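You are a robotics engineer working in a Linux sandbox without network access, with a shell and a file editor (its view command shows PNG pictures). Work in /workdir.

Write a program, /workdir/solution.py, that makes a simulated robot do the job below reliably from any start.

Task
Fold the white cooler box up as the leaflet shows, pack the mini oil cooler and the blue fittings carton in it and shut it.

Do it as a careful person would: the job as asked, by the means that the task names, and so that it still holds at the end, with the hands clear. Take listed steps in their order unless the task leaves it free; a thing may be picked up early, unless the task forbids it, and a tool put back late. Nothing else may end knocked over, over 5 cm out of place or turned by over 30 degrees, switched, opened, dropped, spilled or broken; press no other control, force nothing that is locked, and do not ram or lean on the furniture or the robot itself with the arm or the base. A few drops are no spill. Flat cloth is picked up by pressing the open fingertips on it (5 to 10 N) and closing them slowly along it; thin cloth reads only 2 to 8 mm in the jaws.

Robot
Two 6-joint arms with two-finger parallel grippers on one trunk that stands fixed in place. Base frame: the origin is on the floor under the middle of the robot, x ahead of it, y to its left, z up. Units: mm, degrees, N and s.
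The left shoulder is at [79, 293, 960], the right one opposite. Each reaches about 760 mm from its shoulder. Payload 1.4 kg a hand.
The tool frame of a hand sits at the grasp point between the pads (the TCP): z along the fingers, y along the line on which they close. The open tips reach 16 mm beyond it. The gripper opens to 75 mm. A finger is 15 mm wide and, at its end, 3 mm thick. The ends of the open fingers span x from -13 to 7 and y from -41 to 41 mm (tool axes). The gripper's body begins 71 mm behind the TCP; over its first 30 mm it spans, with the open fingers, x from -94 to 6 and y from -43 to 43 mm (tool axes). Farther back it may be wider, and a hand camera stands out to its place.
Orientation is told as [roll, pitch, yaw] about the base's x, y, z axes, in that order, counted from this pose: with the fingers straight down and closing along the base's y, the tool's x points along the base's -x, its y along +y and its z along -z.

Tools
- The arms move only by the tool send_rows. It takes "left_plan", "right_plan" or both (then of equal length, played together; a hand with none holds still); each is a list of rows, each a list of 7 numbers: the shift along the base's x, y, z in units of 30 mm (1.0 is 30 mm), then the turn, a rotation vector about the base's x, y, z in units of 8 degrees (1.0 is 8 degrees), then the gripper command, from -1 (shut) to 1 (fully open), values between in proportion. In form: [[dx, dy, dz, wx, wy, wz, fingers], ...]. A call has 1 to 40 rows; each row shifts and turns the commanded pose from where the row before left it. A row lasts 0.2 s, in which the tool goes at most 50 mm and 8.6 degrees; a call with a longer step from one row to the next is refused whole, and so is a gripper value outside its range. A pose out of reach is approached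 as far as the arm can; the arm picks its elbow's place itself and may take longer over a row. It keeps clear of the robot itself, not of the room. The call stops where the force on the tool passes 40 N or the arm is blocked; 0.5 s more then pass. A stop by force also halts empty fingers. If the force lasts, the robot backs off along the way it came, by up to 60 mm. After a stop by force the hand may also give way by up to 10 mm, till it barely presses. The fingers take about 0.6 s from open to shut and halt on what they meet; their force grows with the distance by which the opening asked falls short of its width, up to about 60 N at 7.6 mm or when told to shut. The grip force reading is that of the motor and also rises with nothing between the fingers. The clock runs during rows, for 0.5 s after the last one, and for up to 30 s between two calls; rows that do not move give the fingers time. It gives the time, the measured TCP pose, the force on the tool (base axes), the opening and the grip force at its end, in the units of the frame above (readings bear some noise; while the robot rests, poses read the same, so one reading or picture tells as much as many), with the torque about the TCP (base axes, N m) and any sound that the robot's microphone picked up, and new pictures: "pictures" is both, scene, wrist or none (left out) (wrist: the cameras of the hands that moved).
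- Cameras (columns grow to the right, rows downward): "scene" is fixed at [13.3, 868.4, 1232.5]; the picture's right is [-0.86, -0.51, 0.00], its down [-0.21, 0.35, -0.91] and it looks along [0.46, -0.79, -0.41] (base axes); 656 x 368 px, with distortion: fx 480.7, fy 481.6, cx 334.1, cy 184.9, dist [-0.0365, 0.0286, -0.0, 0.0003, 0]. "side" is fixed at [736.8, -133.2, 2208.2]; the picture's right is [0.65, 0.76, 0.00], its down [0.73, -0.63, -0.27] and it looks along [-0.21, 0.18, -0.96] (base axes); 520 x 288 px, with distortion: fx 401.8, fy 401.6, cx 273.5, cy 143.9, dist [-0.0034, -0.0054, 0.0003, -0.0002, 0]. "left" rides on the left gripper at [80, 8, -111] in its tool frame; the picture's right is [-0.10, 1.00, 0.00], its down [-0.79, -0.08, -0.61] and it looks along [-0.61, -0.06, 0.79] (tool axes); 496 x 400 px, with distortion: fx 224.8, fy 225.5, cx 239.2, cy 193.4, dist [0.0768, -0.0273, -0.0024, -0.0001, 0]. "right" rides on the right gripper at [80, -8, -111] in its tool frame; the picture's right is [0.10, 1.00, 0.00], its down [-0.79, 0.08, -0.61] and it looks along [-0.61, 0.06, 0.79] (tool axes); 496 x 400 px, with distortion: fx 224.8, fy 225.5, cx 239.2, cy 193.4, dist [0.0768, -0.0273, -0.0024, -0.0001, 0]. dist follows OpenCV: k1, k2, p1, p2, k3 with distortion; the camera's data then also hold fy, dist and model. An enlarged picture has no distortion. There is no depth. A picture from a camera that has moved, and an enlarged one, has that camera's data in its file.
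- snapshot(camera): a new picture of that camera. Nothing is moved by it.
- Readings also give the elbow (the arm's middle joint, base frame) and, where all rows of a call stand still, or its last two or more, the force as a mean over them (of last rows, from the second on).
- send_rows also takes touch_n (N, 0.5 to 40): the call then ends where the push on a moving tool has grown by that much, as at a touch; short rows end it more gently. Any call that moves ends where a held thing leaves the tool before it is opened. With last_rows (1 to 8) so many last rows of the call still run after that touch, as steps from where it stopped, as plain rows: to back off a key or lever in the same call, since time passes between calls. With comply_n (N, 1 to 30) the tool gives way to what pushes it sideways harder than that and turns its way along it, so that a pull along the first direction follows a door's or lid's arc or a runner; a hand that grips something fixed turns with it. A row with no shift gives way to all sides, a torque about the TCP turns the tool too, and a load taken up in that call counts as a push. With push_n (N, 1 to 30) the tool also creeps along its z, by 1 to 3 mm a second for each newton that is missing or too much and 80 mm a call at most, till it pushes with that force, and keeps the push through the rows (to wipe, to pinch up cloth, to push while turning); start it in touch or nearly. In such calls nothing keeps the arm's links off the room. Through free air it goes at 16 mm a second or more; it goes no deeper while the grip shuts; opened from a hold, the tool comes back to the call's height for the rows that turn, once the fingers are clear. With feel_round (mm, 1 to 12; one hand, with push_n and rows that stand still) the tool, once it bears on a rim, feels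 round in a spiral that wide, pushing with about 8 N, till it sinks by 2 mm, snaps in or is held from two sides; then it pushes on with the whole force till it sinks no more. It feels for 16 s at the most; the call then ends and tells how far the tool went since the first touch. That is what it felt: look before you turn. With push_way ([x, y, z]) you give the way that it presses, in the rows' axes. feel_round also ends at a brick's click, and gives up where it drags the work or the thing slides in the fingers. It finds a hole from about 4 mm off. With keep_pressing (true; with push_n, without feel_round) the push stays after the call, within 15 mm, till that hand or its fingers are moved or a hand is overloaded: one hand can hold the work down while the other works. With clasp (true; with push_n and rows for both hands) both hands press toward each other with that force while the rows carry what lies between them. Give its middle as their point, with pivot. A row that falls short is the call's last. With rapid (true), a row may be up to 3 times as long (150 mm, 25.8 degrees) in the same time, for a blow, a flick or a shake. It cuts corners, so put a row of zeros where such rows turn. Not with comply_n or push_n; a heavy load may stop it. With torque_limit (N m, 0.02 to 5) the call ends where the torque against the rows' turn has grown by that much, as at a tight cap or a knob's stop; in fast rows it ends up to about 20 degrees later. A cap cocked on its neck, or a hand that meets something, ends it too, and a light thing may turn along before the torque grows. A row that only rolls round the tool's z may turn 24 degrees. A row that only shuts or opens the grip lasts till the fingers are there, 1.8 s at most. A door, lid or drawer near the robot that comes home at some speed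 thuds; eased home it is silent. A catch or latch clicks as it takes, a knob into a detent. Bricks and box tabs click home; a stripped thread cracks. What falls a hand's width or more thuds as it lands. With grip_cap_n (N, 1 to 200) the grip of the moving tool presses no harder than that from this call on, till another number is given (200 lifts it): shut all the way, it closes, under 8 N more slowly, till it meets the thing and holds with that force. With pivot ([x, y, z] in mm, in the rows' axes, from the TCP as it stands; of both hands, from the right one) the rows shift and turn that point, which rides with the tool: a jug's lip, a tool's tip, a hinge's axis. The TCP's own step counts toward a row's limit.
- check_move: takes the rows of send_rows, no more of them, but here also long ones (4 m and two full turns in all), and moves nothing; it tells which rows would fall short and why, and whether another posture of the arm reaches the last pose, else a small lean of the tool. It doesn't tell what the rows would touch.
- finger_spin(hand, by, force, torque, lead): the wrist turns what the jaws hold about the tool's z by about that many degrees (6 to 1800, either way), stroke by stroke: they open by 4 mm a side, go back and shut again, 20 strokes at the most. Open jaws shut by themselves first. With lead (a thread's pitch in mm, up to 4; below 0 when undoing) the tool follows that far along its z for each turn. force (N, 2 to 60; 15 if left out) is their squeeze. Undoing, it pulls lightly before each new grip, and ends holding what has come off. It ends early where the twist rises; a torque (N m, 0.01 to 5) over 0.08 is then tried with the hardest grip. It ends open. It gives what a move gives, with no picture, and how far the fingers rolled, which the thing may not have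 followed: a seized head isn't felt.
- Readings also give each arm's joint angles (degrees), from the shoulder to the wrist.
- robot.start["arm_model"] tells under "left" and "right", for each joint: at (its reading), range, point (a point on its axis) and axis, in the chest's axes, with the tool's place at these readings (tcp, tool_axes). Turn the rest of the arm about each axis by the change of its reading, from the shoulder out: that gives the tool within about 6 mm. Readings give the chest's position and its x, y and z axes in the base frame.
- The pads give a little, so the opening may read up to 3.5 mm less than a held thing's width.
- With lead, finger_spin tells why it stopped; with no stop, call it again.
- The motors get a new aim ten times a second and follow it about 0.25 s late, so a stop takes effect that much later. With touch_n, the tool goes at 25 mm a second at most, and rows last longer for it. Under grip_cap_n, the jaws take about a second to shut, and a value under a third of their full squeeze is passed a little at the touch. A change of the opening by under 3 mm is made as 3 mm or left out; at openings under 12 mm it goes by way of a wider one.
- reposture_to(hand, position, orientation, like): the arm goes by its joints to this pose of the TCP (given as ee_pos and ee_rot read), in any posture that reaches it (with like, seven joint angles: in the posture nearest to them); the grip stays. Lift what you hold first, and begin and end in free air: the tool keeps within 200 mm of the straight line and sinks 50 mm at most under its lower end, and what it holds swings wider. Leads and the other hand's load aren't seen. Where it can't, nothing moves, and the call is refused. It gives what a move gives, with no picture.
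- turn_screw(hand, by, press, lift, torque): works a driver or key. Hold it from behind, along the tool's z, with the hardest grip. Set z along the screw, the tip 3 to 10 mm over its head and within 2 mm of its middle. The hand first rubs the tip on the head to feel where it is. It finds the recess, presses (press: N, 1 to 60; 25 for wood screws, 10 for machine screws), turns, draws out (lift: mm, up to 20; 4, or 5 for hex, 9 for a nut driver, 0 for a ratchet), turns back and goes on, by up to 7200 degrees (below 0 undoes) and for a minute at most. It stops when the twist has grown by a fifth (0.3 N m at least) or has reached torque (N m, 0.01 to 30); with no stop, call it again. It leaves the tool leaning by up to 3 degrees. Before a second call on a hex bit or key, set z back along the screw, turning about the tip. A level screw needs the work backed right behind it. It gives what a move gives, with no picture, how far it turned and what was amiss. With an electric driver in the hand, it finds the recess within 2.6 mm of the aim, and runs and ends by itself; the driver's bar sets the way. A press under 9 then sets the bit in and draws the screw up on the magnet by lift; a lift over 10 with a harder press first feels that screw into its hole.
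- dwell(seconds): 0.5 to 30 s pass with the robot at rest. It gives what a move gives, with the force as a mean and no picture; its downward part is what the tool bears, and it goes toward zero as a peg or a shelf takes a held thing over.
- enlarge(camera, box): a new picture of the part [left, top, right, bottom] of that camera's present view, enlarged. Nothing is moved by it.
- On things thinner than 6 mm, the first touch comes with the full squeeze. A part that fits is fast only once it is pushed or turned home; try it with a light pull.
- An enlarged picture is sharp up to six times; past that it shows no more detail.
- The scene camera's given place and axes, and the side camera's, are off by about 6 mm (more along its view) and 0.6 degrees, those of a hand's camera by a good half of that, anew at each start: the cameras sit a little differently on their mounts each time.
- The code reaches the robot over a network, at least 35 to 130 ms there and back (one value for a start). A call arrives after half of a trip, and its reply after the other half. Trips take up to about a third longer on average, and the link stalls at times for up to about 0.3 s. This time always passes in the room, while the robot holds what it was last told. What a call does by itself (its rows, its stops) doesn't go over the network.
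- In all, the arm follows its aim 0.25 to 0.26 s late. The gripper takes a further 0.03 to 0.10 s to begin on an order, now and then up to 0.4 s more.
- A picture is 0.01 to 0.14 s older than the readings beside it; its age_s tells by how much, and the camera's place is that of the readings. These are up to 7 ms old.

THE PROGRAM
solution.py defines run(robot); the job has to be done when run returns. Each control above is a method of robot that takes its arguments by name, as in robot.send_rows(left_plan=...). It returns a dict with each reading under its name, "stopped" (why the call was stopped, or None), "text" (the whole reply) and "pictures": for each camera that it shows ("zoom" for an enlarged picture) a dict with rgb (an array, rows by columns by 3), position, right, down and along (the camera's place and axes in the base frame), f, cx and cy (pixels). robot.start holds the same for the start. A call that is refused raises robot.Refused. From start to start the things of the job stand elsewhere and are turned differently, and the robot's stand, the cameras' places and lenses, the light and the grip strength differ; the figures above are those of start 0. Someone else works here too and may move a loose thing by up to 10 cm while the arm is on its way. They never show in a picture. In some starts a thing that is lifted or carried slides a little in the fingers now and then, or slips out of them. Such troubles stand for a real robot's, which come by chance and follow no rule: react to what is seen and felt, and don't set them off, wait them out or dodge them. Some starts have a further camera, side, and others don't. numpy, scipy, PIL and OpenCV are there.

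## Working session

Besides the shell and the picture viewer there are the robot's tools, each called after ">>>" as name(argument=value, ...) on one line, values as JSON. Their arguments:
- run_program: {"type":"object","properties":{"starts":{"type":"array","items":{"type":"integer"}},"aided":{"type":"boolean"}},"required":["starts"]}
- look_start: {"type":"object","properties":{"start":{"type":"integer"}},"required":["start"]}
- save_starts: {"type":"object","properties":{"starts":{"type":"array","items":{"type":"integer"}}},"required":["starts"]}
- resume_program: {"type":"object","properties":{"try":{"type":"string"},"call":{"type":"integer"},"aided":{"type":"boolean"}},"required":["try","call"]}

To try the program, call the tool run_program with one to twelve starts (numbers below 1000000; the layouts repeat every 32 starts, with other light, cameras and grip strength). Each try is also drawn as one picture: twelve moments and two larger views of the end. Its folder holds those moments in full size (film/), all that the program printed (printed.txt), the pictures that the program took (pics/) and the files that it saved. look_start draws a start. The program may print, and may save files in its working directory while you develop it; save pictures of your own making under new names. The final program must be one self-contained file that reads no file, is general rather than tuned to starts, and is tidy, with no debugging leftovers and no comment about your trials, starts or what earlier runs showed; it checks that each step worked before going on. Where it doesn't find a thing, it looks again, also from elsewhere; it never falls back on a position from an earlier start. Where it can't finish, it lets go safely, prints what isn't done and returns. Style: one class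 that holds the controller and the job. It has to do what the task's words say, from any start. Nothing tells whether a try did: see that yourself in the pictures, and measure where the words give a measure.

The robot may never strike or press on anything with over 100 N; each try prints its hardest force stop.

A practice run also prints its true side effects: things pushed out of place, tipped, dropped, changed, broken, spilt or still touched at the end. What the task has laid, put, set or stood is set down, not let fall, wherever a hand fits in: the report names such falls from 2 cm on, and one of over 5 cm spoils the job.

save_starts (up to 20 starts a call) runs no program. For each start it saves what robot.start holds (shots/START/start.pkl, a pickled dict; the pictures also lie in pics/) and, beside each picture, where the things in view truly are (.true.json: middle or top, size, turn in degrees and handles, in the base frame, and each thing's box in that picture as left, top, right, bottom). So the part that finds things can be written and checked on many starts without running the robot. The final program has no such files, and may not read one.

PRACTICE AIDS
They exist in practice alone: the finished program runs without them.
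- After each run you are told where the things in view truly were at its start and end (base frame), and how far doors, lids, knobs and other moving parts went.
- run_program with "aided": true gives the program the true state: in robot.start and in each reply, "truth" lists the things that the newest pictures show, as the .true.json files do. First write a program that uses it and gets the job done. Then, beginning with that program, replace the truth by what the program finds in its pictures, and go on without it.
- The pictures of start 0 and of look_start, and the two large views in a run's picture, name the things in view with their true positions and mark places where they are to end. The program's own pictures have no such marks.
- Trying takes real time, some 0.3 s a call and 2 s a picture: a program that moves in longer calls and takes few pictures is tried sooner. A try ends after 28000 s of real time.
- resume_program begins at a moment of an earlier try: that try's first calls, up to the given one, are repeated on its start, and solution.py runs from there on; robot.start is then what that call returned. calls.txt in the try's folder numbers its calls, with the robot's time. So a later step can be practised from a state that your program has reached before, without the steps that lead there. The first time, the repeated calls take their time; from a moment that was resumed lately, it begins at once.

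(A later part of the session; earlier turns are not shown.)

```bash
cd /workdir; cat src/e_move.py src/f_plan.py
```

```text
    # ---- Moving the soft arms

    def anchor(s,*hands):
        """Takes the hands' commands up from where they are."""
        for hand in hands:
            s.commanded[hand]=tool_pose(s.last,hand); s.key[hand]=Key(s.true_pose(hand),width=s.width(hand))
    def command(s,hand,key):
        """The pose to command for the arm to come to rest at a key and exert its force."""
        q,before=s.joints_for(hand,key.T),s.joints_for(hand,s.key[hand].T)
        if q is None: raise Trouble('a pose is out of reach')
        if before is not None: s.lag[hand]=np.clip(s.lag[hand]+(q-before)/.15,-1,1)
        s.key[hand]=key; friction=s.trail[hand]*s.lag[hand]*ramp(norm(key.force),14,0)
        return fk(hand,np.clip(q+yielding(hand,q,key)+friction,JOINT_LOW+.4,JOINT_HIGH-.4))
    def play(s,plans,**options):
        """Takes each hand through its keys, one to a row where the rows' limits allow."""
        if any(s.joints_for(hand,key.T) is None for hand,keys in plans.items() for key in keys): raise Trouble('a pose is out of reach')
        rows={hand:[] for hand in plans}; halfway=[]
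        for i in range(max(map(len,plans.values()))):
            was=dict(s.commanded); s.commanded.update({hand:s.command(hand,keys[min(i,len(keys)-1)]) for hand,keys in plans.items()})
            steps={hand:row_between(was[hand],s.commanded[hand]) for hand in plans}; count=1+int(max(max(norm(step[:3])/1.64,norm(step[3:])/1.06) for step in steps.values()))
            halfway+=[{hand:blend(was[hand],s.commanded[hand],(j+.5)/count) for hand in plans} for j in range(count)]
            for hand,step in steps.items():
                fingers=-1 if s.key[hand].shut else np.clip(s.key[hand].width/37.5-1,-1,1); rows[hand]+=[[*(step/count).tolist(),float(fingers)]]*count
        for i in range(0,len(halfway),40):
            reply=s.call('send_rows',**{hand+'_plan':rows[hand][i:i+40] for hand in plans},**options)
            why=reply['stopped']; short=next((text for name,text in reply.items() if 'out of reach' in name),None)
            if why or short: s.anchor(*plans)
            if why and 'held thing' in why: s.load=None; raise Slipped(why)
            if why: raise Trouble(why)
            if short: s.commanded.update(halfway[i+int(re.findall(r'\d+',short)[0])-1]); raise Trouble('a row fell short')
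    def allows(s,hand,keys):
        """Whether the robot would let a hand go through these keys, even if they were a little nearer to its body."""
        joints=[s.joints_for(hand,key.T) for key in keys]
        if any(q is None for q in joints): return False
        joints=[q+yielding(hand,q,key) for q,key in zip(joints,keys)]; path=[np.linspace(b,a,1+int(abs(b-a).max()/45),endpoint=False)[::-1] for a,b in zip(joints[:1]+joints,joints)]
        poses=[s.commanded[hand],*(shift((-3,0,0))@fk(hand,q) for q in np.vstack(path))]; fingers=max(key.width for key in keys)/37.5-1
        rows=[[*row_between(*pair).tolist(),float(min(fingers,1))] for pair in zip(poses,poses[1:])]
        return not any('fall short' in name for name in s.robot.check_move(**{hand+'_plan':rows}))
    def rows(s,hand,keys,step=30):
        start,found=s.key[hand],[]
        for key in keys:
            distance,angle=apart(start.T,key.T); count=max(key.rows,int(np.ceil(max(distance/step,angle/7))))
            found+=[start.towards(key,(i+1)/count) for i in range(count)]; start=key
        return found
    def move(s,hand,*keys,**options):
        """Moves one hand. The other, if it pins the box down, bears part of the sideways load."""
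        rows=s.rows(hand,keys); pin=s.pins.get(OTHER[hand]); plans={hand:rows}
        if pin: plans[OTHER[hand]]=[pin.but(force=pin.force-.45*row.force*(1,1,0)) for row in rows]
        s.play(plans,**options)
    def miss(s,hand):
        key=s.key[hand]; return at(key.T,key.contact)-at(s.true_pose(hand),key.contact)
    def trim(s,hand):
        """Has the commands make up for half of what the joints fall short, and gives the other half."""
        half=(s.joints_for(hand,s.key[hand].T)-s.joints(hand))/2; s.commanded[hand]=fk(hand,ik(hand,s.commanded[hand])-half)
        return half
    def settle(s,hand,tolerance=1.5,tries=2):
        """Brings a hand to its key; what it misses is put down in equal parts to the joints' offsets and to their friction."""
        for _ in range(tries):
            if norm(s.miss(hand))<tolerance: return
            half,lag=s.trim(hand),s.lag[hand]; s.trail[hand]=np.clip(s.trail[hand]+half*lag,.3*FRICTION,1.8*FRICTION); s.lag[hand]=np.clip(lag+half/.05,-1,1)
            s.play({hand:[s.key[hand]]})
    def hover(s,hand,key):
        """A key above this one, clear of the box."""
        height=max(70,cloud(s.folds)[:,2].max()+27)+TABLE-at(key.T,TIP)[2]
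        return key.slack(T=raised(hand,key.T,max(height,0)))
    def rise(s):
        plans={}; s.pins={}
        for hand,key in s.key.items():
            above=s.hover(hand,key)
            if apart(above.T,key.T)[0]>3: plans[hand]=s.rows(hand,[key.slack(rows=2)]*bool(key.force.any())+[above])
        if plans: s.play(plans)
    def let_go(s):
        """Sets down what a hand carries, opens it, draws the fingers back along themselves and lifts both hands."""
        for hand in sorted(HANDS,key=lambda hand:hand in s.pins):
            key=s.key[hand]
            if hand==s.load and s.width(hand)>15:
                with suppress(Trouble): s.move(hand,key.slack(T=shift(UP*(TABLE+6-at(key.T,TIP)[2]))@key.T,shut=True),touch_n=6)
            if at(s.key[hand].T,TIP)[2]<TABLE+cloud(s.folds)[:,2].max()+25:
                key=s.key[hand].slack(shut=False,width=0 if hand in s.pins else min(75,s.width(hand)+12),rows=3)
                with suppress(Trouble): s.play({hand:s.rows(hand,[key,key.but(T=shift(UP*8)@key.T@shift((0,0,-25)),rows=3)])},grip_cap_n=200)
        s.load=None
        with suppress(Trouble): s.rise()
    def sweep(s,start,goal):
        """The rows that take the joints straight from keys to others, and how much room the arms have on the way."""
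        ends={h:[s.joints_for(h,keys.get(h,start[h]).T) for keys in(start,goal)] for h in HANDS}; count=1
        if any(q is None for pair in ends.values() for q in pair): raise Trouble('a pose is out of reach')
        while True:
            joints={h:np.linspace(*ends[h],count+1) for h in HANDS}; poses={h:[reckon(h,q,s.state[CAMERA[h]]) for q in joints[h]] for h in goal}
            if all(np.less(apart(*pair),(46,8)).all() for path in poses.values() for pair in zip(path,path[1:])): break
            count+=1+count//8
        plans={}
        for hand,path in poses.items():
            heights=np.array([at(T,TIP)[2] for T in path]); lifts=np.maximum(0,np.linspace(heights[0],heights[-1],count+1)-heights)
            plans[hand]=[goal[hand].but(T=shift(UP*lift)@T) for T,lift in zip(path[1:-1],lifts[1:])]+[goal[hand]]
        arms=[[spheres(h,joints[h][i+1],max(start[h].width,goal.get(h,start[h]).width)) for h in HANDS] for i in range(count)]
        return plans,min(min(gap(*pair),off_platform(np.vstack(pair))+10) for pair in arms)
    def goto(s,goal):
        """Goes through free air, by way of the parking places if the arms would meet."""
        park={h:goal[h].but(T=PARK[h]) for h in goal}; best=(-np.inf,)
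        for route in[[goal],*([{h:park[h]},{OTHER[h]:goal[OTHER[h]]},{h:goal[h]}] for h in goal if len(goal)>1),[park,goal]]:
            legs=[s.sweep({**s.key,**ChainMap(*route[:i][::-1])},leg) for i,leg in enumerate(route)]; room=min(room for _,room in legs)
            if room>best[0]+3: best=(room,legs)
            if room>6: break
        for plans,_ in best[1]: s.play(plans)
        for hand in goal: s.trail[hand]=(s.trail[hand]+FRICTION)/2; s.trim(hand)

    # ---- Choosing postures

    def obstacles(s,ignore=(),*swept):
        """Points on whatever stands up from the table, and on what a step will sweep, in the base frame."""
        box=np.vstack([cloud(s.folds,[n for n in PANELS if n not in ignore or n is None]),*swept])
        return np.vstack([at(s.box,box[box[:,2]>8]),s.furniture,*(outline_of(n,T) for n,T in s.goods.items() if n not in ignore)])
    def room(s,hand,keys,obstacles,margin=4):
        """For each key the spheres that the arm takes up, and what the posture costs; None if there is no room for it."""
        joints,taken=[],[]
        for key in keys:
            q=s.joints_for(hand,key.T)
            if q is None or slack(q)<4 or q[2]<30: return None
            joints.append(q)
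        for key,q in zip(keys,joints):
            outline=skin(round(key.width)); loaded=q+strain(hand,q,key.contact,key.force)
            if slack(loaded)<1.5 or(at(key.T,outline)[:,2]+.12*(outline[:,2]-16)).min()<TABLE-3.5: return None
            if key.firm and apart(fk(hand,loaded),fk(hand,q))[0]>TRAVEL+4: return None
            if key.force[2]<-8 and(at(key.T,key.contact)[:2]<s.edges+12).any(): return None
            taken.append(np.vstack([spheres(hand,q,key.width),spheres(hand,loaded,key.width)]))
            if off_platform(taken[-1])<3 or len(obstacles) and clearance(key.T,key.width,obstacles)<margin: return None
        return np.array(taken),max(0,20-min(map(slack,joints)))*.5
    def postures(s,options,ignore=(),hands=HANDS):
        """The options that have room, from the cheapest on: (least cost from here on, cost, hand, maker of the keys, spheres)."""
        obstacles=s.obstacles(ignore); rated=[(cost+8*s.tried[label(hand,make)],hand,make) for cost,make in options for hand in hands]
        for cost,hand,make in sorted(rated,key=itemgetter(0)):
            found=s.room(hand,make(),obstacles)
            if found: yield cost,cost+found[1],hand,make,found[0]
    def choose(s,options,ignore=(),pins=None,hands=HANDS):
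        """The best posture, as (hand, maker of its keys, key with which the other hand pins the box or None)."""
        best=(np.inf,); pins=pins and lru_cache(pins)
        for least,cost,hand,make,taken in s.postures(options,ignore,hands):
            for more,pin,beside in pins(OTHER[hand]) if pins else[(0,None,None)]:
                if cost+more>=best[0]: break
                distance=gap(np.vstack(taken),beside[0]) if pin else 50; crossed=SIDE[hand]*(beside[0,0,1]-taken[0,0,1]) if pin else 0
                total=cost+more+max(0,50-distance)*.5+max(0,crossed)*.1
                if distance>0 and total<best[0]: best=(total,hand,make,pin)
            if least>best[0]-2: break
        if len(best)==1: raise NoRoom
        return best[1:]
    def pins_on(s,spots,press,swept,hand):
        """The ways for a hand to press on one of these spots of the box, from the best on: (cost, key, spheres)."""
        obstacles=s.obstacles(SIZE,*swept); found=[]
        for(i,spot),lean,swing,roll in itertools.product(enumerate(spots),(8,20,32,44,54),(0,-30,30,-60,60),(0,-45,45,-90,90)):
            point=s.on_box(*np.r_[spot,1.5][:3]); key=pressing(point,leaning(hand,point,lean,roll,swing)); force=bearable(hand,key,press); key.force=-force*UP
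            room=force and s.room(hand,[key],obstacles,10)
            if room: found.append((i*1.5+lean*.1+abs(swing)*.05+abs(roll)*.02+(press-force)*1.2,key,room[0]))
        return sorted(found,key=itemgetter(0))
    def begin(s,options,ignore=(),pins=None,goods=()):
        """Chooses a posture, pins the box if need be and brings the hand to its first key. Gives the hand and its keys."""
        hand,make,pin=s.choose(options,ignore,pins); other=OTHER[hand]; s.tried[label(hand,make)]+=1; was,first=s.box,make()[0]
        s.rise(); s.goto({hand:s.hover(hand,first),other:s.hover(other,pin or Key(PARK[other],width=s.key[other].width))})
        s.check(*[other]*bool(pin),hand,goods=goods)
        if np.greater(apart(make()[0].T,first.T),(14,7)).any(): raise Trouble('things have moved')
        if pin:
            pin=pin.but(T=s.box@inv(was)@pin.T); keys=touch_down(pin)
            s.move(other,keys[0]); s.settle(other); s.move(other,*keys[1:]); s.pins[other]=pin
        s.move(hand,make()[0]); s.settle(hand); s.look(hand,search=(0,0)); keys=make()
        if not s.allows(hand,keys): s.tried[label(hand,make)]+=2; raise Trouble('the robot has no room for this posture')
        s.move(hand,keys[0]); s.settle(hand)
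        return hand,keys
```

```bash
cd /workdir; cat src/g_steps.py
```

```text
    # ---- The steps. Each has a maker of keys, whose arguments span the postures to choose from: the place along
    # a crease, the fingers' tilt along it, and which way round the hand is (spin).

    def crease_line(s,name,along=0):
        point,out,axis=crease(name); return at(s.box,point+axis*along),s.box_way(*out),s.box_way(*axis)
    def nip_keys(s,name,along,tilt,spin,top):
        """One fingertip presses beside a crease, the other's pad takes the lying flap by its edge and swings it up."""
        point,out,axis=s.crease_line(name,along*spin); inset,press=6,22; wide=flap_length(name)+inset+7
        def key(angle,width,press=0,side=0,outer=0,up=0,**more):
            cos,sin=cos_sin(angle); R=axes(out*sin-UP*cos+axis*tan(tilt),spin*axis)
            contact=np.array([corner(R,-UP)[0],-np.sign(R[:,1]@out)*(width/2+1.5+np.clip(angle/5,-1.5,1.5)),16])
            return Key(pose(point-out*inset+UP*(up+1.5),R,contact),-press*UP-side*out,width,contact,moment=-axis*outer*width/1000,**more)
        grip=partial(key,width=wide-9,press=press,side=press*.22,shut=True,firm=True)
        return [key(-3,wide,up=12),key(-3,wide,1.5,rows=4),key(-3,wide,press,outer=6,rows=3),grip(-3,outer=4,rows=6),grip(top/2,outer=-4),grip(top,outer=-4),
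                key(top,wide+5,press,rows=2),key(top-15,wide+8,rows=2),key(0,wide+8,up=35)]
    def nips(s,name):
        along,top=({26:0},{42:0,34:6}) if name=='WT' else(spread(.05,SPAN[name]),{50:0,42:3,34:6}); options=variants(s.nip_keys,name,along=along,tilt=spread(.4,7),spin=EITHER,top=top)
        return options,[n for n in HINGE if name in chain(n) or name=='WT' and n in('RF','LF')]
    def nip(s,name):
        hand,keys=s.begin(*s.nips(name)); s.expect(**{name:20})
        if name=='WT': s.expect(spread=5,IW=max(6,s.folds['IW']))
        s.move(hand,*keys[1:3]); s.move(hand,*keys[3:6],grip_cap_n=11.5 if name=='WT' else 13); s.call('dwell',seconds=3); s.move(hand,*keys[6:],grip_cap_n=200)
    def pinch_keys(s,name,along,tilt,spin,skew):
        """The keys that take a flap by its faces, and a maker of further ones that hold it at an angle to the table."""
        point,out,axis=crease(name); point=point+axis*along; out,axis=s.box_way(*out),s.box_way(*axis); length=flap_length(name)
        hinge=lambda front:at(s.box@panel(name,{**s.folds,'FW':front}),point); start=sum(s.folds[n] for n in chain('IW' if name=='WT' else name)); first=max(start+skew*(start<50),40)
        headroom=hinge(s.folds['FW'])[2]+length*cos_sin(start)[1]-TABLE-6; depth=min(length*.75-13.7,headroom/cos_sin(first)[1]); cos,sin=cos_sin(first-start)
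        def key(angle,width=3,force=ZERO,back=0,off=0,lag=0,front=s.folds['FW'],**more):
            c,n=cos_sin(angle); flap=out*c+UP*n; fingers=-rot(-axis*lag)@flap; R=axes(fingers+axis*tan(tilt),spin*axis); contact=corner(R,fingers)*(1,0,1)
            return Key(pose(hinge(front)+flap*(length*cos-depth+back)+(UP*c-out*n)*off,R,contact),force,width,contact,shut=width==3,**more)
        return [key(first,22,back=depth+6,off=6.5-length*sin),key(first,22,off=6.5-length*sin,rows=4),key(first,rows=5)],first,key
    def turn_keys(s,name,**posture):
        """A flap is bent beyond the angle that it is to keep."""
        entry,first,key=s.pinch_keys(name,**posture); over=OVERBEND[name]; rest=.64*over-5; far=min(over,142); last=min(over,154); press=-3*UP
        return [*entry,*(key(angle,force=press) for angle in np.linspace(first,far-4,3)[1:]),key(last,force=-26*UP if over>140 else press,lag=last-far,rows=5),
                key(far-8,force=press,rows=3),key(rest,force=press),key(rest,20,rows=2),key(rest,20,back=30)]
    def pinches(s,make,name,**more):
        options=variants(make,name,along=spread(.05,SPAN[name]),tilt=spread(.2,12,22,30,37),spin=EITHER,skew={15:0,28:2.6},**more)
        return options,[n for n in HINGE if name in chain(n) or n in chain(name)]
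    def turns(s,name): return s.pinches(s.turn_keys,name)
    def turn(s,name):
        hand,keys=s.begin(*s.turns(name)); over=OVERBEND[name]; s.expect(**{name:.64*over-7}); s.move(hand,keys[1]); s.move(hand,*keys[2:5],grip_cap_n=50)
        if s.width(hand)<1: raise Trouble('the flap is not in the fingers')
        s.move(hand,keys[5],grip_cap_n=50 if over<150 else 14); s.expect(spread=10,**{ear:-10 for ear in HINGE if HINGE[ear][0]==name})
        s.call('dwell',seconds=HOLD[name]); s.move(hand,*keys[6:8],grip_cap_n=14); s.move(hand,*keys[8:],grip_cap_n=200)
    def hoist_keys(s,name,top,**posture):
        """The front wall is drawn up by the inner wall."""
        entry,first,key=s.pinch_keys(name,**posture); start,ahead=s.folds['FW'],s.folds['WT']+s.folds['IW']; rest=.62*top-7
        def up(front):
            cos,sin=cos_sin(front); return key(max(first,front+ahead+3),force=s.box_way(0,sin,cos)*3.5,front=front,rows=3)
        return [*entry,*map(up,np.linspace(start,top,4)[1:]),key(rest+ahead,front=rest,rows=3),key(rest+ahead,20,front=rest,rows=2),key(rest+ahead,20,back=32,front=rest)]
    def base_pins(s,swept): return partial(s.pins_on,[(0,30),(40,30),(-40,30),(0,10)],22,swept)
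    def hoists(s): return *s.pinches(s.hoist_keys,'WT',top={88:0,75:4}),s.base_pins([cloud({'FW':88,'WT':25},['IW'])])
    def hoist(s):
        hand,keys=s.begin(*s.hoists()); s.expect(FW=45); s.move(hand,keys[1]); s.move(hand,*keys[2:6],grip_cap_n=50)
        if s.width(hand)<1: raise Trouble('the flap is not in the fingers')
        s.call('dwell',seconds=3); s.move(hand,*keys[6:],grip_cap_n=40)
    def ear_keys(s,name,tilt,spin,gain,over):
        """An ear is gripped from above and turned in."""
        side,(x,y),(_,out)=HINGE[name]; way=np.sign(x); start,stands=s.folds[name],s.folds[side]
        def key(angle,width,place=None,upright=90,depth=15,**more):
            frame=lambda angle:s.box@panel(name,{side:upright,name:angle}); R=frame(angle)[:3,:3]@axes((-way,tan(tilt)*out,0),(0,spin*out,0))
            return Key(pose(at(frame(angle if place is None else place),(way*(134.4-depth),y+out*(31+4*(spin>0)),0)),R),width=width,**more)
        first=start+gain; rest=.57*over-2; back=max(rest,first); grip=partial(key,width=3,shut=True)
        return [key(first,30,start,stands,-14),key(first,30,start,stands,rows=3),grip(first,rows=5),*map(grip,np.linspace(first,over,6)[1:]),
                grip((over+back)/2),grip(back,force=-2.5*UP,rows=5),key(back,20,rest,rows=2),key(back,20,rest,depth=-16)]
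    def ears(s,name):
        overs={152:0,**{over:40-over*.1 for over in(120,95,70) if over>s.folds[name]*1.75+40}}
        spots=[(0,0),(50,0),(-50,0),(0,185),(0,-94),(50,185),(-50,185),(0,94),(0,265)]; swept=[cloud({**s.folds,name:angle},[name]) for angle in(45,90,150)]
        return variants(s.ear_keys,name,tilt=spread(.2,12,24),spin=EITHER,gain={0:0,28:4},over=overs),HINGE,partial(s.pins_on,spots,12,swept)
    def ear(s,name):
        hand,keys=s.begin(*s.ears(name)); s.expect(**{name:85})
        s.move(hand,keys[1]); s.move(hand,*keys[2:8],grip_cap_n=30); s.call('dwell',seconds=4); s.move(hand,*keys[8:],grip_cap_n=200)
    def roll_keys(s,along,tilt,spin):
        """One fingertip pushes the inner wall up, over and down, with the other behind the front wall; then they grip the double wall and rock."""
        _,out,axis=s.crease_line('FW'); front,inner=s.folds['FW'],s.folds['WT']+s.folds['IW']
        def key(point,lean,width,force,rows):
            R=s.slant(lean,tilt,spin); contact=(corner(R,-UP)[0],-np.sign(R[:,1]@out)*(width/2+1.5),16)
            return Key(pose(point,R,contact),force,width,contact,rows)
        def push(wall,flap,force,lean=38,width=37,back=0,rows=3):
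            bend=s.folds['IW']+1.5*force; T=s.box@panel('IW',{'FW':max(wall,front),'WT':max(flap,inner)-bend,'IW':bend})
            return key(at(T,(along,-145,-1.5-back)),lean,width,T[:3,2]*force,rows)
        def astride(y,z,lean,press,inward): return key(s.on_box(along,y,z),lean,(y+77)/cos_sin(lean)[0],-press*UP-inward*out,4)
        def rock(angle,z,up): return shut.but(T=about(s.on_box(along,-73,z),-axis*angle)@shut.T,force=up*UP-3*out,rows=3)
        shut=astride(-61,22,0,4,2).but(shut=True,rows=6); loose=rock(-4,30,-3); free=loose.slack(shut=False,width=32,rows=4)
        over=[push(0,0,0,back=16),push(front+6,inner+2,.6),push(89,inner+12,2.3),push(89,58,6,34),push(74,50,.6),push(89,60,2,34),
              astride(-49,54,24,6.5,-.5),astride(-47,45,15,8,-1.5),astride(-46,36,10,11,-1.5),astride(-47,24,4,11,0)]
        above=free.but(T=shift(UP*55)@free.T,rows=4)
        return [*(over if inner<150 else[above,free]),shut,rock(7,19,2),rock(0,19,-2),rock(-6,30,-8),rock(-12,30,-8),rock(-18,30,-8),loose,free,above]
    def rolls(s):
        swept=[cloud({**s.folds,'FW':90,'WT':0,'IW':angle},['FW','IW']) for angle in(60,90)]
        return variants(s.roll_keys,along=spread(.05,20),tilt=spread(.15,12,25),spin=EITHER),HINGE,s.base_pins(swept)
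    def press_over(s,hand,keys):
        """Brings the inner wall down. The ears may prop it up; they spring back if it is eased off."""
        def reaches(*keys):
            for key in keys:
                with suppress(Slipped): s.move(hand,key)
            return at(s.true_pose(hand),key.contact)[2]<at(key.T,key.contact)[2]+8
        down=reaches(*keys[1:4],*keys[6:9]) or any(reaches(*keys[4:9]) for _ in range(3))
        if not(down and reaches(keys[9])): raise Trouble('the inner wall does not go down')
    def roll(s):
        hand,keys=s.begin(*s.rolls()); s.outcomes=[{name:s.folds[name] for name in chain('IW')},*UNROLLED,LOCKED]; s.expect(spread=7,**UNROLLED[0])
        if len(keys)>11: s.press_over(hand,keys[:-9])
        else: s.move(hand,keys[1])
        s.move(hand,keys[-9],grip_cap_n=40)
        if not 6<s.width(hand)<30: raise Trouble('the wall is not in the fingers')
        for _ in range(3):
            if s.width(hand)>12: s.move(hand,*keys[-8:-6],grip_cap_n=50)
        for key in keys[-6:-3]:
            if s.clicks<2: s.move(hand,key,grip_cap_n=40)
        s.move(hand,keys[-3]); s.move(hand,*keys[-2:],grip_cap_n=200)
    def carry_keys(s,goal,side,along,tilt,spin):
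        """The box is dragged by one of its standing sides."""
        way=HINGE[side][2][0]; T=panel(side,s.folds); R=T[:3,:3]@axes((-way,tan(tilt),0),(0,spin,0))
        def key(t,width,depth=18,**more): return Key(between(s.box,goal,t)@pose(at(T,(way*(136.5-depth),along,0)),R),width=width,**more)
        return [key(0,26,-14),key(0,26,rows=3),key(0,3,rows=5,shut=True),*(key(t,3,force=-1.5*UP,shut=True,rows=2) for t in(.25,.5,.75,1)),key(1,22,rows=2),key(1,22,-14)]
    def carries(s,goal):
        return variants(s.carry_keys,goal,side={'RS':0,'LS':0},along={20:0,0:1,-25:2},tilt=spread(.1,15,30),spin=EITHER),HINGE
    def carry(s,goal):
        hand,keys=s.begin(*s.carries(goal)); s.move(hand,keys[1]); s.expect(goal)
        s.move(hand,*keys[2:7],grip_cap_n=30); s.settle(hand,3,1); s.move(hand,*keys[7:],grip_cap_n=200)
    def slides(s,hand,goal,press=12.5):
        """For each spot of the flat blank by which a hand can slide it to a goal: (cost, spot, keys, spheres)."""
        obstacles=s.obstacles()
        for spot in whole([(115,0),(115,-95),(115,92),(105,195),(50,-145),(45,267),(55,94)]):
            if abs(spot[0])>110 and s.folds['RS' if spot[0]>0 else 'LS']>5: continue
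            points=np.array([at(between(s.box,goal,t),(*spot,1.5)) for t in np.linspace(0,1,5)])
            for lean in(12,24,36,48):
                keys=[pressing(point,leaning(hand,point,lean,-45*SIDE[hand]),press*(.56*way/(norm(way)+.7)-UP),rows=3) for point,way in zip(points,np.gradient(points,axis=0))]
                room=s.room(hand,keys,obstacles)
                if room: yield lean+8*s.tried[hand,spot],spot,keys,room[0]; break
    def slide_plan(s,goal):
        best=(np.inf,)
        for pair in itertools.product(*(s.slides(hand,goal) for hand in HANDS)):
            costs,spots,keys,taken=zip(*pair); span=norm(np.subtract(*spots)); distance=min(map(gap,*taken)); cost=sum(costs)-min(span,300)*.3+max(0,30-distance)
            if span>180 and distance>0 and cost<best[0]: best=(cost,spots,dict(zip(HANDS,keys)))
        if len(best)==1: raise NoRoom
        return best[1:]
    def slide(s,goal):
        """Both hands press on the flat blank and slide it."""
        def both(keys,step=30): s.play({hand:s.rows(hand,keys(hand),step) for hand in HANDS})
        spots,keys=s.slide_plan(goal); s.tried.update(zip(HANDS,spots)); was=s.box; s.rise(); s.goto({h:s.hover(h,keys[h][0]) for h in HANDS}); s.check(*HANDS)
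        if apart(s.box,was)[0]>14: raise Trouble('the blank has moved')
        down=keys['left'][0].force[2]*UP; count=1+int(max(apart(path[0].T,path[-1].T)[0] for path in keys.values())/35); s.expect(goal)
        both(lambda h:touch_down(keys[h][0].but(force=down))); both(lambda h:[keys[h][0].but(rows=2)]+[key.but(rows=count) for key in keys[h][1:]],99)
        both(lambda h:[s.key[h].but(T=s.true_pose(h),force=down,rows=2)],99)
    def shift_keys(s,name,goal,tilt,spin,end,play):
        """One of the goods is taken by its long sides and set down at a goal, either way round."""
        start,width=s.goods[name],SIZE[name][1]; goal=goal@TF(rot(UP*end),ZERO); grasp=pose(UP*9,axes((tan(tilt),0,-1),(spin,0,0)))
        def key(T,z,width,**more): return Key(shift(UP*z)@T@grasp,width=width,**more)
        hold=partial(key,width=width,shut=True)
        return [key(start,36,width+play),key(start,0,width+play,rows=4),hold(start,0,rows=5),hold(start,70,rows=3),hold(goal,70),hold(goal,54),
                hold(goal,4,rows=5),hold(goal,0,force=-2*UP,rows=3),key(goal,0,width+6,rows=2),key(goal,50,width+6,rows=4)]
    def shifts(s,name,goal):
        return variants(s.shift_keys,name,goal,tilt=spread(.2,12,24,36),spin=EITHER,end={0:0,180:0},play={10:0} if s.boxed(name) else{24:0,10:15}),[name,*filter(s.packed,SIZE)]
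    def shift(s,name,goal):
        hand,keys=s.begin(*s.shifts(name,goal),goods=[name]); s.missing.add(name); s.move(hand,keys[1]); s.move(hand,keys[2],grip_cap_n=25)
        if not 20<s.width(hand)<SIZE[name][1]+5: raise Trouble('the %s is not in the fingers'%name)
        s.load=hand; s.move(hand,keys[3]); s.goto({hand:keys[4]}); s.goods[name]=goal; s.move(hand,keys[5]); s.settle(hand)
        s.move(hand,*keys[6:8]); s.load=None; s.move(hand,*keys[8:],grip_cap_n=200)
    def drag_keys(s,name,way,along,lean,roll):
        """A fingertip presses on one of the goods and draws it along the table."""
        start=at(s.goods[name],(along*SIZE[name][0],0,26)); R=leaning('right',start,lean,roll); down=pressing(start,R,-12*UP); pull=down.force+7*unit(way)
        return [*touch_down(down),down.but(force=pull,rows=2),pressing(start+way,R,pull,rows=10),pressing(start+way,R,down.force,rows=3)]
    def drag(s,name,way):
        options=variants(s.drag_keys,name,way,along=spread(12,.3),lean={15:0,28:1,40:3,50:6},roll=spread(.02,45,90))
        hand,keys=s.begin(options,[name],goods=[name]); s.missing.add(name); s.move(hand,*keys[1:]); s.goods[name]=shift(way)@s.goods[name]
        s.move(hand,keys[-1].but(T=s.true_pose(hand),rows=2))
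    def lift_keys(s,name,along,tilt,spin,share):
        """The lid is raised by one of its standing flaps; the hand turns by a share of the lid's angle."""
        point,out,axis=crease(name); start,top=s.folds['BW'],68; frame=lambda angle:s.box@panel(name,{**s.folds,'BW':angle}); R=frame(start)[:3,:3]@axes(-out+axis*tan(tilt),spin*axis)
        def key(angle,width,depth=16,pull=0,**more):
            cos,sin=cos_sin(angle)
            return Key(pose(at(frame(angle),point+out*(36.5-depth)+axis*along),rot(s.box_way(share*(angle-start),0,0))@R),s.box_way(0,-sin,cos)*pull,width,**more)
        grip=partial(key,width=3,shut=True); rest=.6*top-8
        return [key(start,26,-14),key(start,26,rows=3),grip(start,rows=5),*(grip(angle,pull=2,rows=2) for angle in np.linspace(start,top,5)[1:]),
                grip(rest,rows=3),key(rest,22,rows=2),key(rest,22,-14)]
    def lifts(s):
        options=variants(s.lift_keys,'TK',along=spread(.05,35),tilt=spread(.15,15,30),spin=EITHER,share={.72:0})
        for name,way in(('RW',1),('LW',-1)): options+=variants(s.lift_keys,name,along={0:0},tilt={0:0,-15*way:1.5},spin=EITHER,share={.15:.7,.4:2})
        spots=[at(inv(s.box)@s.goods[name],(x*SIZE[name][0],0,26)) for x in(0,.25,-.25) for name in SIZE]
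        return options,HINGE,partial(s.pins_on,spots,16,[cloud({**s.folds,'BW':70},['LID','TK','RW','LW'])])
    def lift(s):
        hand,keys=s.begin(*s.lifts()); s.expect(BW=26); s.move(hand,keys[1]); s.move(hand,*keys[2:7],grip_cap_n=20); s.call('dwell',seconds=3); s.move(hand,*keys[7:],grip_cap_n=200)
    def slant(s,lean,tilt,spin):
        """Tool axes that close across the box, with the fingers leaning towards its back."""
        cos,sin=cos_sin(lean); return axes(s.box_way(tan(tilt),sin,-cos),s.box_way(spin,0,0))
    def wall_pins(s,hand):
        """The ways for a hand to press on the front wall, from the best on."""
        def make(along,tilt,lean,spin): return [pressing(s.on_box(along,-68.5,47),s.slant(lean,tilt,spin),s.box_way(0,4,-15))]
        options=variants(make,along=spread(.1,25),tilt=spread(.15,15,28),lean={40:0,30:3},spin=EITHER)
        return [(cost,make()[0],taken) for cost,_,_,make,taken in s.postures(options,HINGE,[hand])]
    def push_keys(s,along,tilt,spin,lean):
        """The shut fingers go under the lid's end and push it up and over."""
        start=s.folds['BW']+s.folds['LID']; cos,sin=cos_sin(lean); R=axes(s.box_way(tan(tilt),-sin,-cos),s.box_way(0,1,0))@rot(UP*spin)
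        def key(angle,force,back=0,up=0,rows=2):
            wall=min(90,angle-s.folds['LID']*ramp(angle,150,start)); T=s.box@panel('LID',{'BW':wall,'LID':angle-wall})
            if angle<90-lean:
                way=s.box_way(0,-cos,sin); contact=leading(R,way,25)-25*UP; point=at(T,(along,250,0)); force=s.box_way(0,-force,0)/cos_sin(angle)[1]
            else:
                way=T[:3,2]; contact=corner(R,way); point=at(T,(along,np.interp(angle,(70,105),(226,200)),-1.5)); force=way*force
            return Key(pose(point-way*back+UP*up,R,contact),force,0,contact,rows)
        return [key(start,0,45,24),key(start,0,10,rows=3),*(key(angle,1.6 if angle<95 else 2.5) for angle in np.linspace(start+4,150,8))]
    def pushes(s):
        return variants(s.push_keys,along=spread(.1,30),tilt=spread(.15,15,30),spin={90:0,-90:0,180:0},lean={32:0,40:2.4}),HINGE,s.wall_pins
    def tuck_keys(s,along,tilt,spin):
        """One fingertip bends the tuck flap and draws it down behind the front wall; the other keeps the lid down and presses it home."""
        rest,radius=s.folds['TK'],24
        def span(outer,inner,force,on_lid=False,**more):
            _,y,z=(inner-outer)@s.box[:3,:3]; width=np.hypot(y,z)-1.5; R=s.slant(np.degrees(np.arctan2(z,y)),tilt,spin); side=np.sign(R[:,1]@(inner-outer))
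            contact=np.array([corner(R,-UP)[0],side*(width/2+1.5 if on_lid else -width/2),16])
            return Key(pose(inner if on_lid else outer,R,contact),force,width,contact,**more)
        def bend(angle,flap,play=None,up=0,**more):
            wall=90 if play is None else 87; folds={'BW':wall,'LID':angle-wall,'TK':flap}; T=s.box@panel('TK',folds); cos,sin=cos_sin(flap)
            normal=120*ramp(flap,rest,98)/radius; force=T[:3,2]*normal+T[:3,1]*(230-normal*(radius+133*cos))/133/sin; outer=at(T,(along,249.7+radius,-1.5))+UP*up
            return span(outer,outer+s.box_way(0,46,36) if play is None else at(s.box@panel('LID',folds),(along,206,-1.5-play)),force*(up==0),**more)
        def home(angle,y,z,press,up=0,**more):
            return span(s.on_box(along,y,z+up),at(s.box@panel('LID',{'BW':89,'LID':angle-89}),(along,206,-1.5))+UP*up,-press*UP,True,**more)
        return [bend(150,rest,up=25),bend(150,rest,up=8),bend(152,rest+8,rows=4),bend(153,80,8,rows=6),bend(154,93,4,rows=3),bend(157,104,2,rows=3),bend(163,107,1,rows=3),
                bend(170,103,0,rows=4),home(173,-67,56,3,rows=4),home(180.5,-72,54,5,rows=4),home(180.5,-72,54,11,rows=3),home(180.5,-72,54,0,45,rows=8)]
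    def tucks(s): return variants(s.tuck_keys,along=spread(.1,20),tilt=spread(.15,12,24),spin=EITHER),[*HINGE,*SIZE]
    def stop_keys(s,along,tilt,spin):
        """The shut fingers stand on the table behind the back wall."""
        def key(y,z,press=0,rows=1): return pressing(s.on_box(along,y,z),s.slant(-32,tilt,spin),-press*UP,rows=rows)
        return [key(92,120),key(92,80),key(88,5,rows=2),key(75,3,rows=3),key(75,-1.5,2,2),key(75,-1.5,16,3)]
    def stops(s): return variants(s.stop_keys,along=spread(.1,20),tilt=spread(.15,15,28),spin=EITHER),[*HINGE,*SIZE]
    def shut(s):
        """One hand pushes the lid over, hands it on to the other and then backs the box while that one tucks it in."""
        pusher,keys=s.begin(*s.pushes()); tucker=OTHER[pusher]; s.outcomes=[{name:s.folds[name] for name in SHUT},*SPRUNG,AJAR,SHUT]
        s.move(pusher,*keys[1:]); s.expect(spread=5,BW=90,LID=60)
        tuck,stop=s.choose(*s.tucks(),hands=[tucker])[1],s.choose(*s.stops(),hands=[pusher])[1]; pin=s.pins.pop(tucker).slack(rows=2)
        s.move(tucker,pin,pin.but(T=pin.T@shift((0,0,-75)),rows=3),tuck()[0])
        if not s.look(tucker,search=(0,0))[0].found or s.folds['LID']<45: raise Trouble('the lid did not come over')
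        s.move(tucker,tuck()[1]); s.settle(tucker); s.move(tucker,tuck()[2]); behind=stop()
        s.move(pusher,keys[-1].slack(T=shift(UP*25)@keys[-1].T,rows=4),*behind[:3]); s.settle(pusher); s.move(pusher,*behind[3:])
        keys=tuck(); s.move(tucker,keys[3]); s.expect(spread=6,BW=86,LID=67,TK=76); was=s.box; s.look(tucker,search=(0,0)); keys=[key.but(T=s.box@inv(was)@key.T,rows=key.rows) for key in keys]
        for key in keys[4:7]: s.move(tucker,key); s.settle(tucker,1.5,3)
        s.move(tucker,*keys[7:9]); s.move(pusher,behind[4].slack(rows=2),*behind[2::-1]); s.goto({pusher:Key(PARK[pusher])})
        s.move(tucker,*keys[9:11]); s.call('dwell',seconds=8); s.move(tucker,keys[11])
```

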